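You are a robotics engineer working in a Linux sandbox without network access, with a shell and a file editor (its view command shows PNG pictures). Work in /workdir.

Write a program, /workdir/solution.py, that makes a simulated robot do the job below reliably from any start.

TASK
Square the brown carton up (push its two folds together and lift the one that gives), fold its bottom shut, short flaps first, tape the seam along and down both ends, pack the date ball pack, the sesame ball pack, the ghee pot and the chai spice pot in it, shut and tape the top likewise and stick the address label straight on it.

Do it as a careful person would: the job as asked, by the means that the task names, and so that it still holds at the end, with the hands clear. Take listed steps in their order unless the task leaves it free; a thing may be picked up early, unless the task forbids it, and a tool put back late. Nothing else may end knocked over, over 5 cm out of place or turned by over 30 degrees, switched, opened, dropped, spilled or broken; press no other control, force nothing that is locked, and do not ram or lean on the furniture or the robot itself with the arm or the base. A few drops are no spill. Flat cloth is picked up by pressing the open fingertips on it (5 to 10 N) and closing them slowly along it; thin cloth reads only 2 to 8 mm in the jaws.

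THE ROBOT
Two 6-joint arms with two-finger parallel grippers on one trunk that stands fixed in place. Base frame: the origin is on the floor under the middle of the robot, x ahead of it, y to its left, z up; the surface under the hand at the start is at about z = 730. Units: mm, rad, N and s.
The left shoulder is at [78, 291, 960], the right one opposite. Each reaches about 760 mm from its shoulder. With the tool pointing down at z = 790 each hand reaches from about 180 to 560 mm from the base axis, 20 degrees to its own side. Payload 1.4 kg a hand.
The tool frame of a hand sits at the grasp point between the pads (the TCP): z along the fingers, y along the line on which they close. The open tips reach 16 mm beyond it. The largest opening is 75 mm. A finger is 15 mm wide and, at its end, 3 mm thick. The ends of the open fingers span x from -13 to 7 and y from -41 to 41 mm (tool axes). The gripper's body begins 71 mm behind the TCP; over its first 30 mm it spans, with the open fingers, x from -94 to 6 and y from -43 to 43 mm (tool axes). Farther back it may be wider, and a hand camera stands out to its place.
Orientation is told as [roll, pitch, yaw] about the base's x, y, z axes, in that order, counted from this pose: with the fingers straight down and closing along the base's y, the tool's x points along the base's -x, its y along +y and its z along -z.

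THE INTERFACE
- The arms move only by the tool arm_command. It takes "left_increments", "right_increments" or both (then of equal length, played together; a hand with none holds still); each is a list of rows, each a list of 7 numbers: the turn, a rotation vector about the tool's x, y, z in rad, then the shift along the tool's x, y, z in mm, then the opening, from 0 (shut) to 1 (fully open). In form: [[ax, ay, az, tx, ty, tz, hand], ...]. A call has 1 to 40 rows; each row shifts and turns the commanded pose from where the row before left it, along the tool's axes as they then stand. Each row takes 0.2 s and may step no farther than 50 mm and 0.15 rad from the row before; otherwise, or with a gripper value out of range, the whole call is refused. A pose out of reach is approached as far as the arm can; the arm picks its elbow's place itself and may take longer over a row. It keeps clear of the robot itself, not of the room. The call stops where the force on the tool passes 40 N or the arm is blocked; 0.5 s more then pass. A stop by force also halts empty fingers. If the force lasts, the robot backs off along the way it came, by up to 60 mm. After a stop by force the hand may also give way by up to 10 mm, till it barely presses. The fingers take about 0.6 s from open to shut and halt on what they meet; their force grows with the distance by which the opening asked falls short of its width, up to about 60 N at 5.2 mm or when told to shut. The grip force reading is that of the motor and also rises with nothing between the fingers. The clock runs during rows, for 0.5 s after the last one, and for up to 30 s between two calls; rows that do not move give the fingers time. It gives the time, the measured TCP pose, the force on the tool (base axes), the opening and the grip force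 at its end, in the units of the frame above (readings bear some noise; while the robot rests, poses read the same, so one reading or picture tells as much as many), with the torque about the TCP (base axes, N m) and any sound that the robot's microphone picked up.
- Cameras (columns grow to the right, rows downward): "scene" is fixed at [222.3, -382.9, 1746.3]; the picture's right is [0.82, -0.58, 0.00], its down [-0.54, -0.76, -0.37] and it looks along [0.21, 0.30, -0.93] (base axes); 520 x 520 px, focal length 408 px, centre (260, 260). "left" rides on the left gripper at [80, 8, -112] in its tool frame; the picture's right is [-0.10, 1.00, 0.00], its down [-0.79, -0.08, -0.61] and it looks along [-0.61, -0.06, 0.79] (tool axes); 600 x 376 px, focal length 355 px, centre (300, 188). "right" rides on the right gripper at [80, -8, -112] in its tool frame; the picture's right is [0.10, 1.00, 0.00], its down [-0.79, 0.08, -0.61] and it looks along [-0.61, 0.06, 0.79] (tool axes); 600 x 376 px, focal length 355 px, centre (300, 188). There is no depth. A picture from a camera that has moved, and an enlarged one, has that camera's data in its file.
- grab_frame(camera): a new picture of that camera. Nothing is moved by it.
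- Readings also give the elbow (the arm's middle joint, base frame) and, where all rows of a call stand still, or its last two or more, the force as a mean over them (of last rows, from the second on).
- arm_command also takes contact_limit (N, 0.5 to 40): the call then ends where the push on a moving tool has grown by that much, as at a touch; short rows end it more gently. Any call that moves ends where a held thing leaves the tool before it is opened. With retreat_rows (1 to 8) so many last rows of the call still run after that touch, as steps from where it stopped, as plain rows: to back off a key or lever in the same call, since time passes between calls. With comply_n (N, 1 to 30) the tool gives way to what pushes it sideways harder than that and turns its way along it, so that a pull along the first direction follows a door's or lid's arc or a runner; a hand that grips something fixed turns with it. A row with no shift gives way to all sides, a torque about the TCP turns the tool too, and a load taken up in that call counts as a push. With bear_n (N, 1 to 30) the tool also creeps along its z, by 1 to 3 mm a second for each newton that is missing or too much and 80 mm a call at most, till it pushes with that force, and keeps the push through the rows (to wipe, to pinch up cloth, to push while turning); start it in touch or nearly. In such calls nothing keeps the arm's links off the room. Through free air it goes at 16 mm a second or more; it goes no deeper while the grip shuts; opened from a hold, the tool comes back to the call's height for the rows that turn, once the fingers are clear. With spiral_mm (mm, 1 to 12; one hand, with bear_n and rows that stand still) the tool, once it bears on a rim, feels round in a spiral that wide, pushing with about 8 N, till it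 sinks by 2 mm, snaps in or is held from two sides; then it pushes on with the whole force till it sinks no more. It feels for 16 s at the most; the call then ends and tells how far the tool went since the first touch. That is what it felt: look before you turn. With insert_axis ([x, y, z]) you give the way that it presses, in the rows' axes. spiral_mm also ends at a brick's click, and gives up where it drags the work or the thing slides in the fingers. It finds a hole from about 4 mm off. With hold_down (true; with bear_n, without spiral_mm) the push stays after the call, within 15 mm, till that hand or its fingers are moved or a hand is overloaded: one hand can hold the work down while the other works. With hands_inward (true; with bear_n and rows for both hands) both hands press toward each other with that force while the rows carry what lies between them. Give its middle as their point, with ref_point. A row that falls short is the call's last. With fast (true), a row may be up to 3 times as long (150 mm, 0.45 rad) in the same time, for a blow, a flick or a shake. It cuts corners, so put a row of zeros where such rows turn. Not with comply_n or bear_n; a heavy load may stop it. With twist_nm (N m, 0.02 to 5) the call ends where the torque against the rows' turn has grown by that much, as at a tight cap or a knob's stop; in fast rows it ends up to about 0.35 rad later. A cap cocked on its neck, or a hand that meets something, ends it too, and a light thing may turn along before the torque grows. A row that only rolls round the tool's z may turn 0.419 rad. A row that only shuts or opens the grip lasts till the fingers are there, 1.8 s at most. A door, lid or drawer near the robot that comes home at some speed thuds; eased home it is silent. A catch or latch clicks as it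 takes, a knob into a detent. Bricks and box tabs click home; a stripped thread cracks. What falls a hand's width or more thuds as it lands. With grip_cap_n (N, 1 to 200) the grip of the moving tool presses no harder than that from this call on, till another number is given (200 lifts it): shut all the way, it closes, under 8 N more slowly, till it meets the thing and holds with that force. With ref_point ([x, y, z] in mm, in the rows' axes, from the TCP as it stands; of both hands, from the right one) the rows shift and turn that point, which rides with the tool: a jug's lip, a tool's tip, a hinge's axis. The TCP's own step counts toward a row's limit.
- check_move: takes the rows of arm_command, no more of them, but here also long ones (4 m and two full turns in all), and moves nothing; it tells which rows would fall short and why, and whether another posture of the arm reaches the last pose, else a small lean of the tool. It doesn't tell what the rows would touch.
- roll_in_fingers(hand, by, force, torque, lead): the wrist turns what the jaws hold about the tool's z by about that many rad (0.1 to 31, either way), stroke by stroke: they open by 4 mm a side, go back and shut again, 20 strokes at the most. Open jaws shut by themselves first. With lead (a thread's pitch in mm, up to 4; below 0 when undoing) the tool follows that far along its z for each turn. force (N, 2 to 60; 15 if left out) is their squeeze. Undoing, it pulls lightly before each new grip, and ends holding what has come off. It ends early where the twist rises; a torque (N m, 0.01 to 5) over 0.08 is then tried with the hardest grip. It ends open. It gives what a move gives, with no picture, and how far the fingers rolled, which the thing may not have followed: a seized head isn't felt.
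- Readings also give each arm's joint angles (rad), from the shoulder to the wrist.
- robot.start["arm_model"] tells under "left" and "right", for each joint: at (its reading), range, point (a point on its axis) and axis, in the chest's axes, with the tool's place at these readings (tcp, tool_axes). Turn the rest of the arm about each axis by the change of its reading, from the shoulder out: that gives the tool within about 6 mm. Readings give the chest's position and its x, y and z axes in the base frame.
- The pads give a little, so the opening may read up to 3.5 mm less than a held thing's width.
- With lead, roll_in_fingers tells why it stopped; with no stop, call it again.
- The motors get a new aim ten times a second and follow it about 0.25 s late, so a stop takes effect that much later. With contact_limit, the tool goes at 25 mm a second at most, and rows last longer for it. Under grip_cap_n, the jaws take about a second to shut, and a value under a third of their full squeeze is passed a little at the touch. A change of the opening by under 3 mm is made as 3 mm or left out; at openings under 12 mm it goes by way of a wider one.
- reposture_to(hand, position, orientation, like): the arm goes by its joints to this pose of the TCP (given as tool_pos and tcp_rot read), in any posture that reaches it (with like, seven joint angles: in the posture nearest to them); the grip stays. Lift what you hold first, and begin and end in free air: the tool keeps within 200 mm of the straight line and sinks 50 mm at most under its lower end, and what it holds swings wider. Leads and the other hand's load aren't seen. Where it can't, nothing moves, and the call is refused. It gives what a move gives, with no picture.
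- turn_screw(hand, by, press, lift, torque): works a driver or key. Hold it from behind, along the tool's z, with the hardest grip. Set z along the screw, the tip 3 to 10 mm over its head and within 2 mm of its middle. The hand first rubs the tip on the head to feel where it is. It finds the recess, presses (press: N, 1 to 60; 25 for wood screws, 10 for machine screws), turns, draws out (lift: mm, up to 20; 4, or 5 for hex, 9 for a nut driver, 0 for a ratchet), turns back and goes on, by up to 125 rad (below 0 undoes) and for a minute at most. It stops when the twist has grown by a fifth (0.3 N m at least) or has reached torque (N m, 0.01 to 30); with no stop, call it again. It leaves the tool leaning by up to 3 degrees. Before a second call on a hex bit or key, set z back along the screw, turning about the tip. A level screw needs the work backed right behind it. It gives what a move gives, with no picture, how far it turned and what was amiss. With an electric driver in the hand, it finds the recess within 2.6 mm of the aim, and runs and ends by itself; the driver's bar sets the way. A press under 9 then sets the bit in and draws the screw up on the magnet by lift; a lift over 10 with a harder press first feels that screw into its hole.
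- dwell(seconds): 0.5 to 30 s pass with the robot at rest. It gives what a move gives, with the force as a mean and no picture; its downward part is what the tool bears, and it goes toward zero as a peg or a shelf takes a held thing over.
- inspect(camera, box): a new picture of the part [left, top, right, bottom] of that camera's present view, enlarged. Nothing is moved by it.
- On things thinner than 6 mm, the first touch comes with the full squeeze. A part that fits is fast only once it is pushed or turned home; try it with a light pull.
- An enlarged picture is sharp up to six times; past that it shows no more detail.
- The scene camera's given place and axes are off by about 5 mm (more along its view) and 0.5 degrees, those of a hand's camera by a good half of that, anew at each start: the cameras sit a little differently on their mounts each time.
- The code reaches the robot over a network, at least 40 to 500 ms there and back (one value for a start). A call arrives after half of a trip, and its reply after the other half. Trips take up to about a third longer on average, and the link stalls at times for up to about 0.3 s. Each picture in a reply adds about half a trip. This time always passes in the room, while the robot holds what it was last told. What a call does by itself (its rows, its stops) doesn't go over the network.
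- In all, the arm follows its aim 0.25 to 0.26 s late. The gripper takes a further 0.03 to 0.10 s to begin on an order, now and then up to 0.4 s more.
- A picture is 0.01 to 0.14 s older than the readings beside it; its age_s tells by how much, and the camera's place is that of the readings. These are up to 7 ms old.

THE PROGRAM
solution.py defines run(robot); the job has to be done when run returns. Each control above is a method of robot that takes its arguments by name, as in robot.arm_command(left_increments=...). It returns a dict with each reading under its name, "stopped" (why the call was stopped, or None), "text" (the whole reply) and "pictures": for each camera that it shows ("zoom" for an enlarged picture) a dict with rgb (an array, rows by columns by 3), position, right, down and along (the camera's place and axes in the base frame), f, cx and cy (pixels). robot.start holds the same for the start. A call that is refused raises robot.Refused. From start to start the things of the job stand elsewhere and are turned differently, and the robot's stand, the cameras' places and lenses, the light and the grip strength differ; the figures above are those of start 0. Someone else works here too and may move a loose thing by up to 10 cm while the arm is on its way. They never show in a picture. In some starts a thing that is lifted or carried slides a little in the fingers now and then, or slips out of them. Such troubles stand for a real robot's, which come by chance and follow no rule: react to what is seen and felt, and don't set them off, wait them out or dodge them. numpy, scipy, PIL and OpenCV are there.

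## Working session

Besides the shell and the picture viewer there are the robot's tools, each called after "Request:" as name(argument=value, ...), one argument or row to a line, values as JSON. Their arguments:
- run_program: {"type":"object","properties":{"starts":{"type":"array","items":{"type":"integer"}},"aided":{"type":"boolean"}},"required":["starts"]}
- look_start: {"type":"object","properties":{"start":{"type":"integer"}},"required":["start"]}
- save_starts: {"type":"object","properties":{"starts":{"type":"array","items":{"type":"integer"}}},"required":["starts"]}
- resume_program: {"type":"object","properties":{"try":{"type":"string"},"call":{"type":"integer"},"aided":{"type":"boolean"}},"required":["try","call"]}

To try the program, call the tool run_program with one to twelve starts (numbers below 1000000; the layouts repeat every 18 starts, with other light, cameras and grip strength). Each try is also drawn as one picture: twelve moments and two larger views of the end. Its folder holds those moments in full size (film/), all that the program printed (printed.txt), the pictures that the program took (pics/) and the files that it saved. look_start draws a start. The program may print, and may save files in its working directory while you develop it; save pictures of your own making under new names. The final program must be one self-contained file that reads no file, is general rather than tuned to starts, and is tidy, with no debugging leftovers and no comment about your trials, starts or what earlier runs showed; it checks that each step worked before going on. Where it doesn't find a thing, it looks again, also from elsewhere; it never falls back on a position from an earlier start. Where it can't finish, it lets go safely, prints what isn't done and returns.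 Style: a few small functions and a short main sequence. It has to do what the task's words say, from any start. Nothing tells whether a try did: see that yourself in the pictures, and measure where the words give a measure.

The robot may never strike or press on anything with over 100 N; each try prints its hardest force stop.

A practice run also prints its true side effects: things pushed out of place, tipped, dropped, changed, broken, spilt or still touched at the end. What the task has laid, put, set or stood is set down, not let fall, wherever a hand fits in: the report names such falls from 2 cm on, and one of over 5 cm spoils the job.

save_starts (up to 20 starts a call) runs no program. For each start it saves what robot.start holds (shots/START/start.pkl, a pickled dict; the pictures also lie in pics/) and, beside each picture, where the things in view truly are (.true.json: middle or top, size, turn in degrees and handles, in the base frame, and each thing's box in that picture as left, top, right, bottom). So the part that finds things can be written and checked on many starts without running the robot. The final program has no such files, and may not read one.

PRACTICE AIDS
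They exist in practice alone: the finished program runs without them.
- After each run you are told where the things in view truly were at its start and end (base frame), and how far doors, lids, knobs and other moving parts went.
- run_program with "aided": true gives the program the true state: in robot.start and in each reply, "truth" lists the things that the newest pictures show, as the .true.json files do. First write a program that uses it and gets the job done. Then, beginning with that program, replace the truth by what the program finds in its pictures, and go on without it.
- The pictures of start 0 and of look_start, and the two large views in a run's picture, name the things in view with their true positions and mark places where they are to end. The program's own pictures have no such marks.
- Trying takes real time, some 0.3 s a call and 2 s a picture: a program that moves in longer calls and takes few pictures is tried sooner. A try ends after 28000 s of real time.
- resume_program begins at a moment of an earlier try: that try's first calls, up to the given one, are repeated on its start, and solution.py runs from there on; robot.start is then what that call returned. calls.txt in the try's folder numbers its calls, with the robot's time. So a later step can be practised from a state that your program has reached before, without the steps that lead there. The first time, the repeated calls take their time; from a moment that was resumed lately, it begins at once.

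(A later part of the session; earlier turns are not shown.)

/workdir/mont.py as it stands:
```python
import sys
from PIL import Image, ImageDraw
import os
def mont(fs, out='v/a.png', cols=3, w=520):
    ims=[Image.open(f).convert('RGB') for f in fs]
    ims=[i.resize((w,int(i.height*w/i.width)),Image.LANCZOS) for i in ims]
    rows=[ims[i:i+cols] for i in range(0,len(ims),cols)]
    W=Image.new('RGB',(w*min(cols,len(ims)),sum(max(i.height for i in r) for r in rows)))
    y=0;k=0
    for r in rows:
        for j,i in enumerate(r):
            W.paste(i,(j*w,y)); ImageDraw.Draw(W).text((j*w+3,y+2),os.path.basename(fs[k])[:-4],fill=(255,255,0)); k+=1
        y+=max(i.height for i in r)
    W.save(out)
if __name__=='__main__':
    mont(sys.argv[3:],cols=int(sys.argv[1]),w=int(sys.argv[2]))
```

View /workdir/v/a.png

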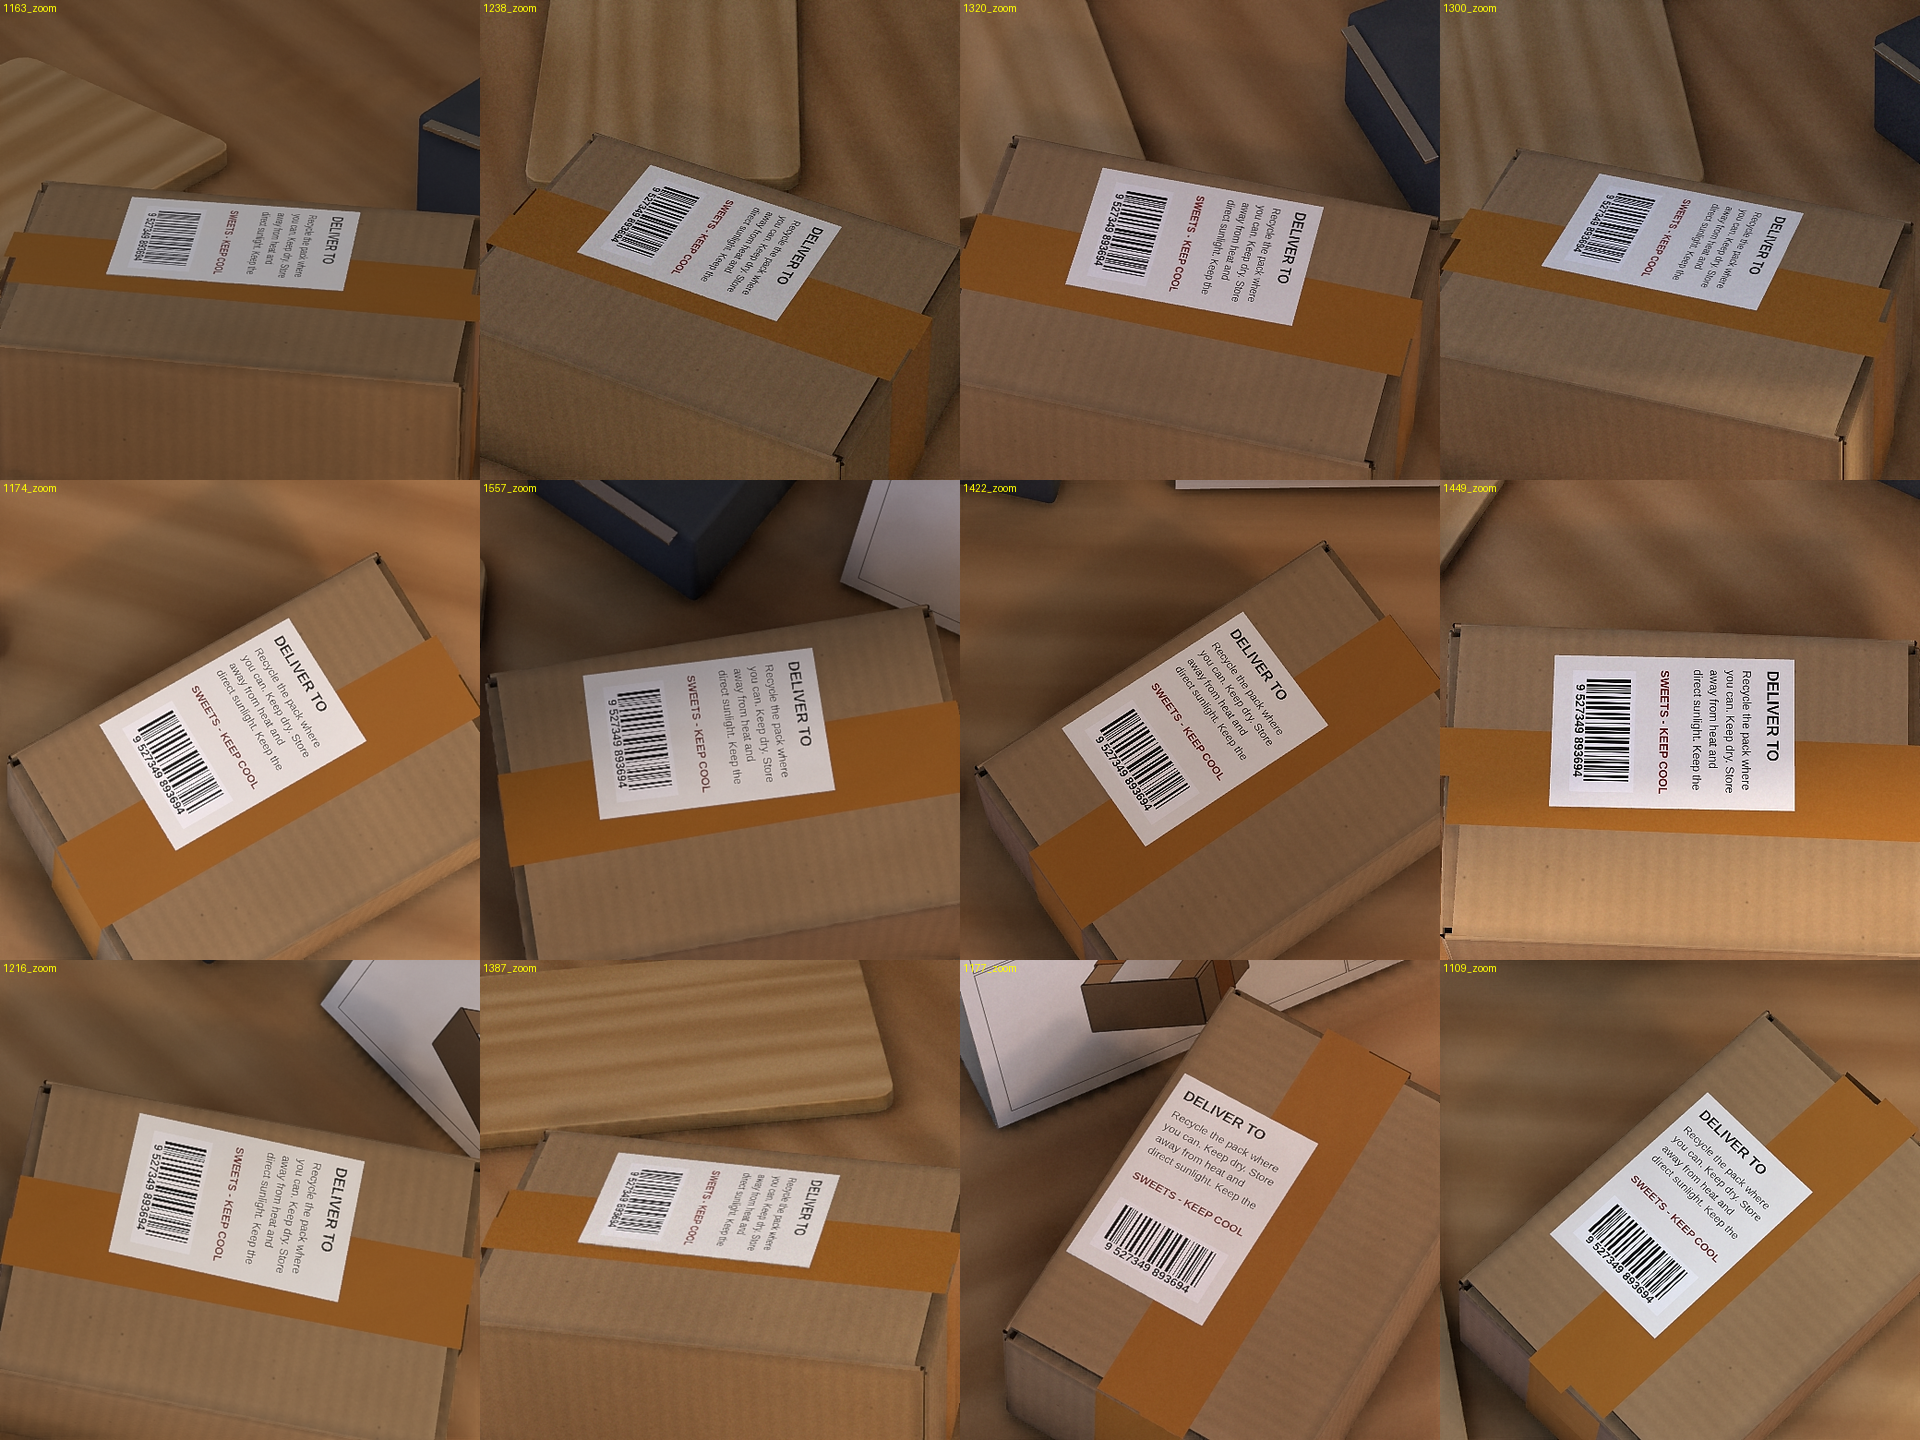

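```bash
cd /workdir; f=""; for p in 1008:772 1020:782 1021:813 1022:976 1023:796 1024:1159 1025:1010 1026:1108 1027:824 1031:885 1032:813 1035:774; do s=${p%:*}; n=${p#*:}; f="$f runs/124_start$s/pics/${n}_zoom.png"; done; python3 mont.py 4 450 $f; cp v/a.png v/contents.png; f=""; for p in 1022:719 1024:877 1025:789 1026:896; do s=${p%:*}; n=${p#*:}; P=runs/124_start$s/pics; f="$f $P/${n}_zoom.png $P/$((n+1))_left.png $P/$((n+2))_right.png"; done; python3 mont.py 3 560 $f; cp v/a.png v/bottoms.png
```

```text
(no output)
```

View /workdir/v/contents.png

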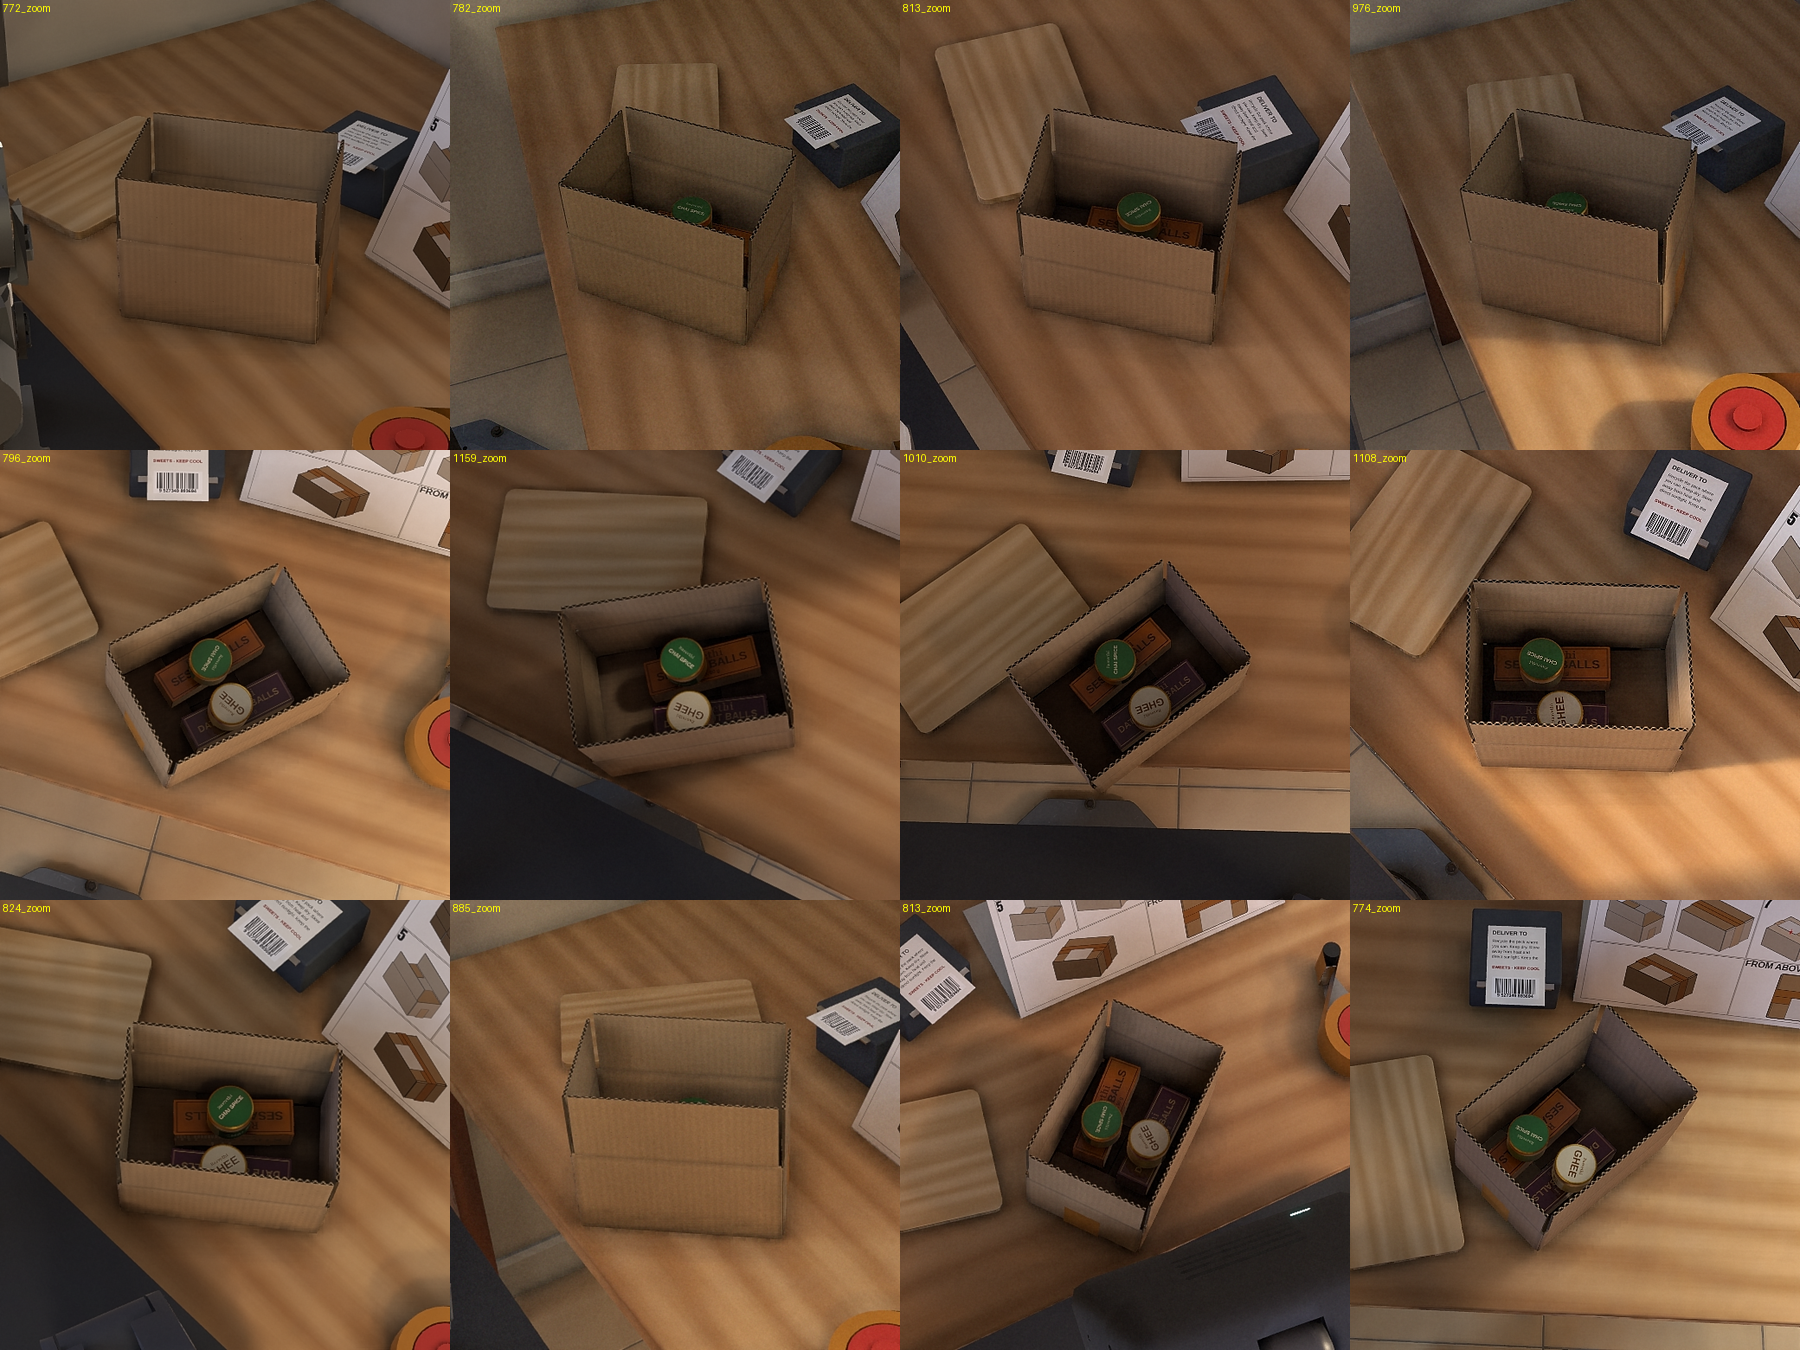

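View /workdir/v/bottoms.png

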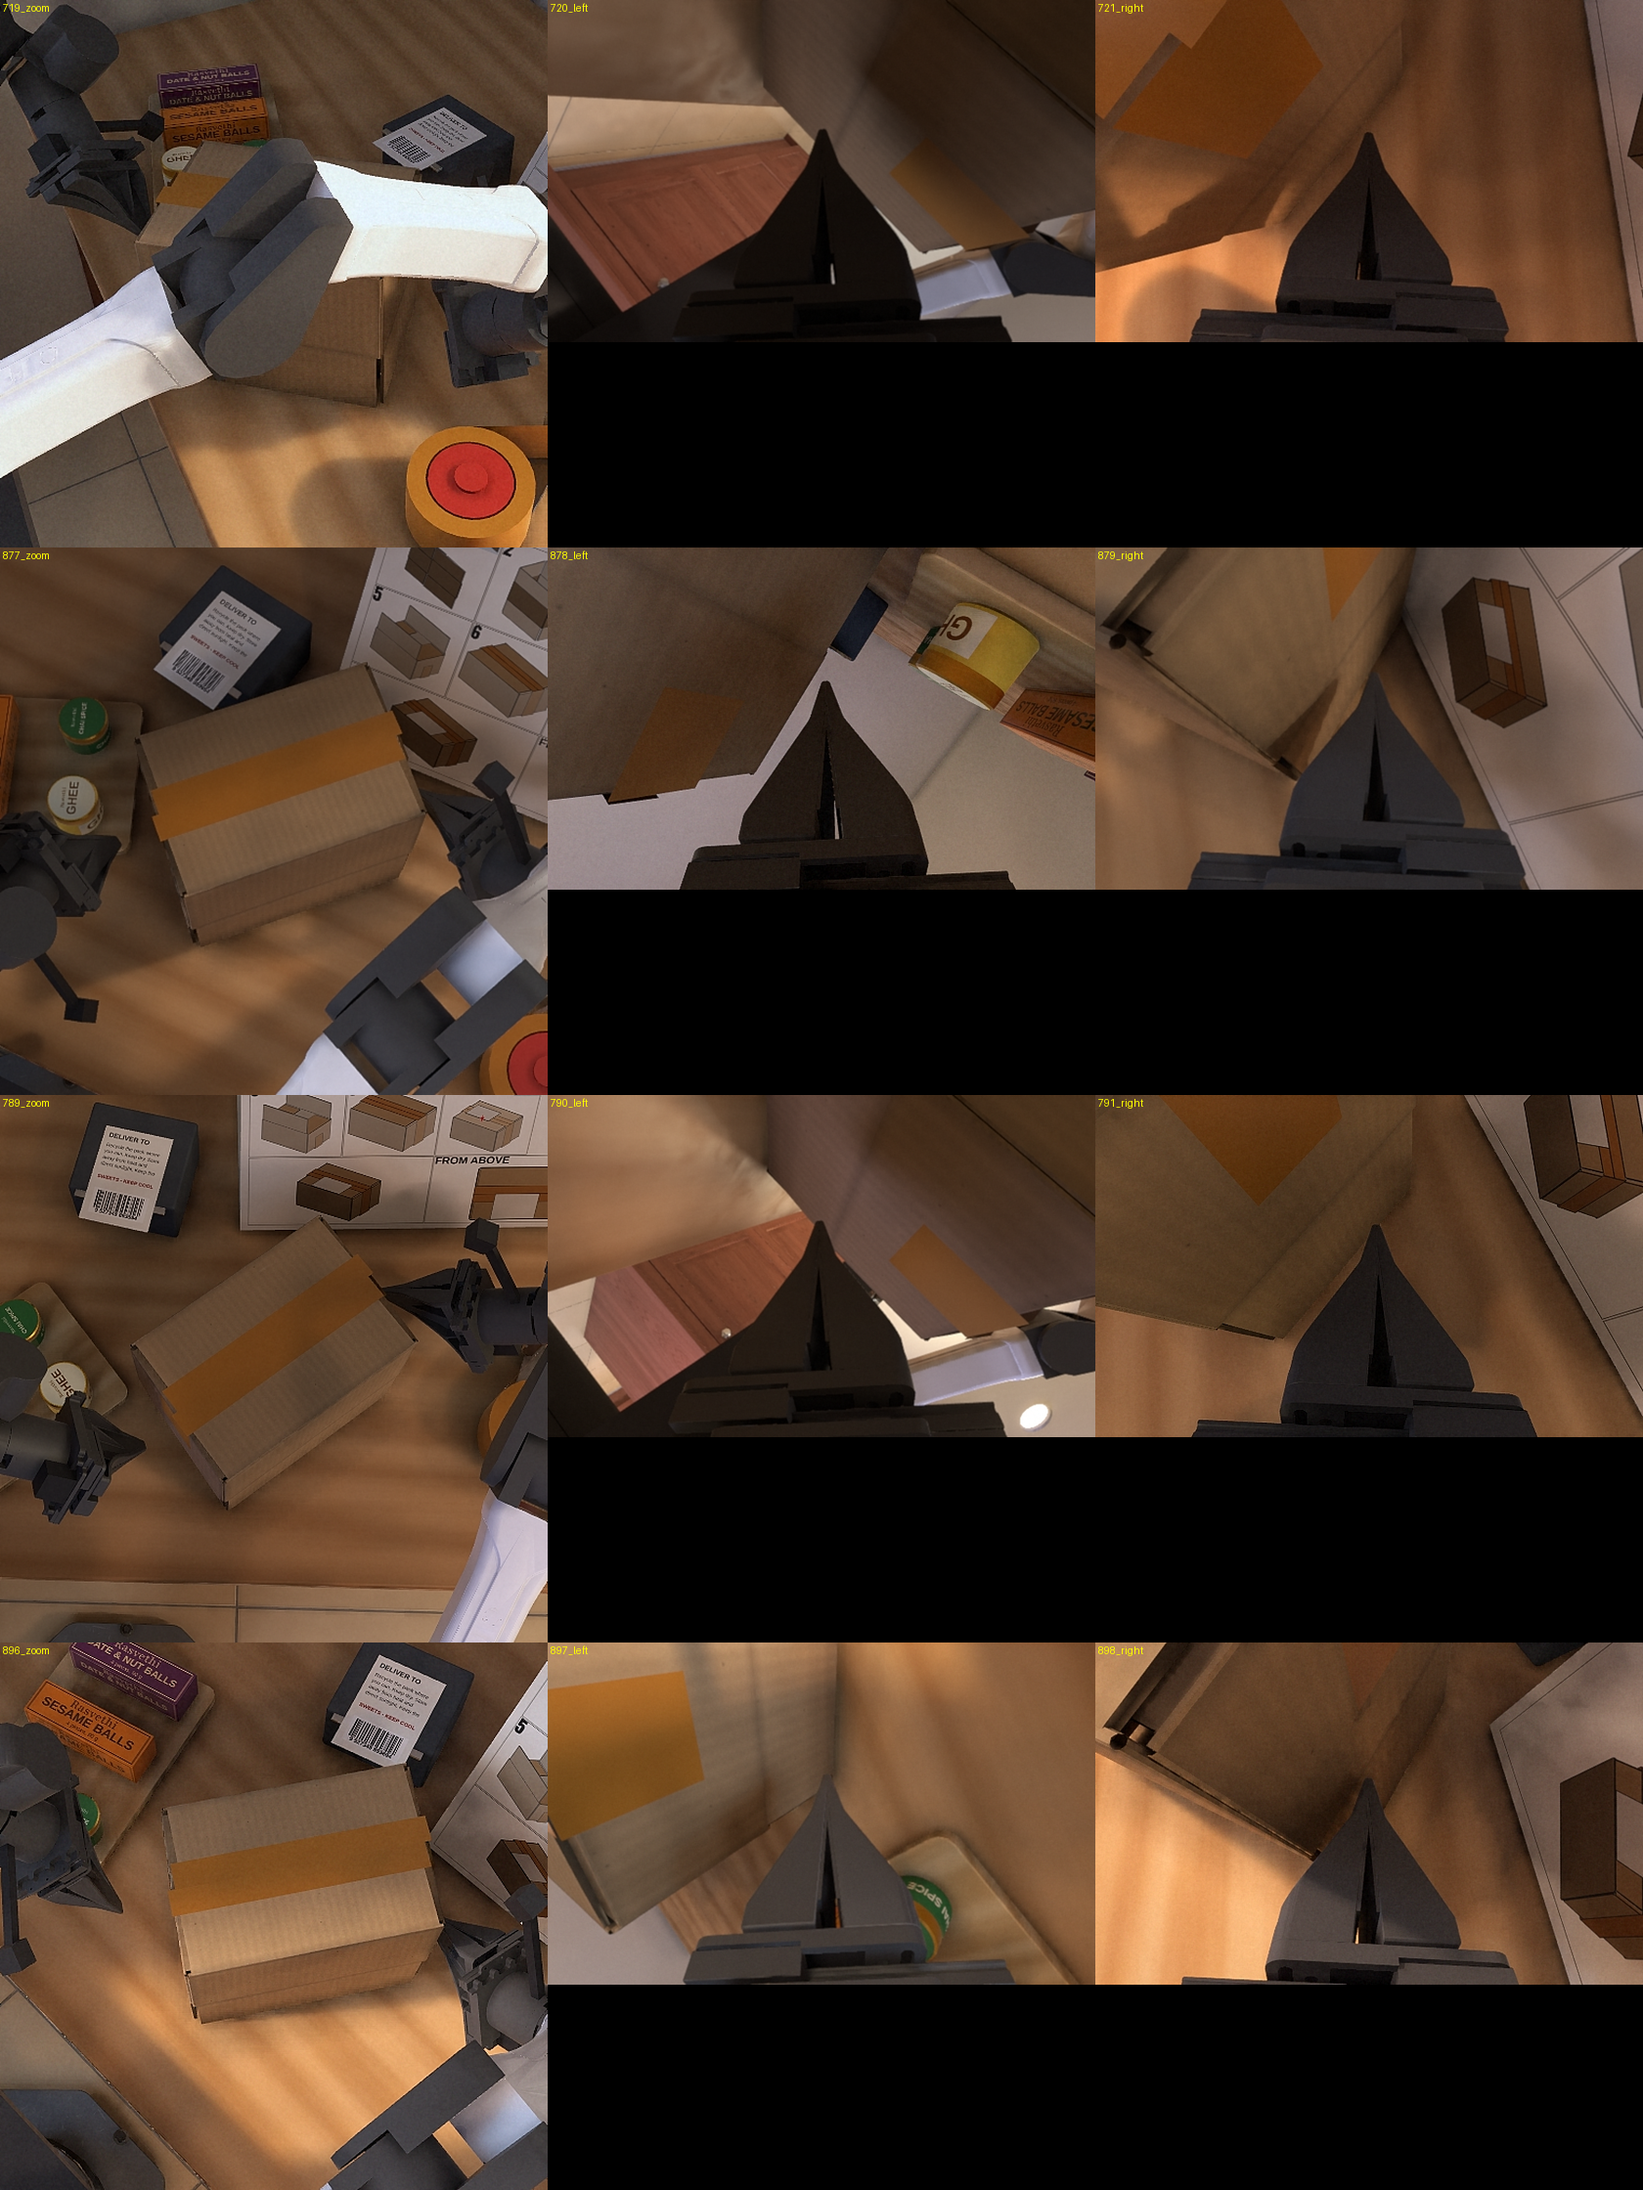

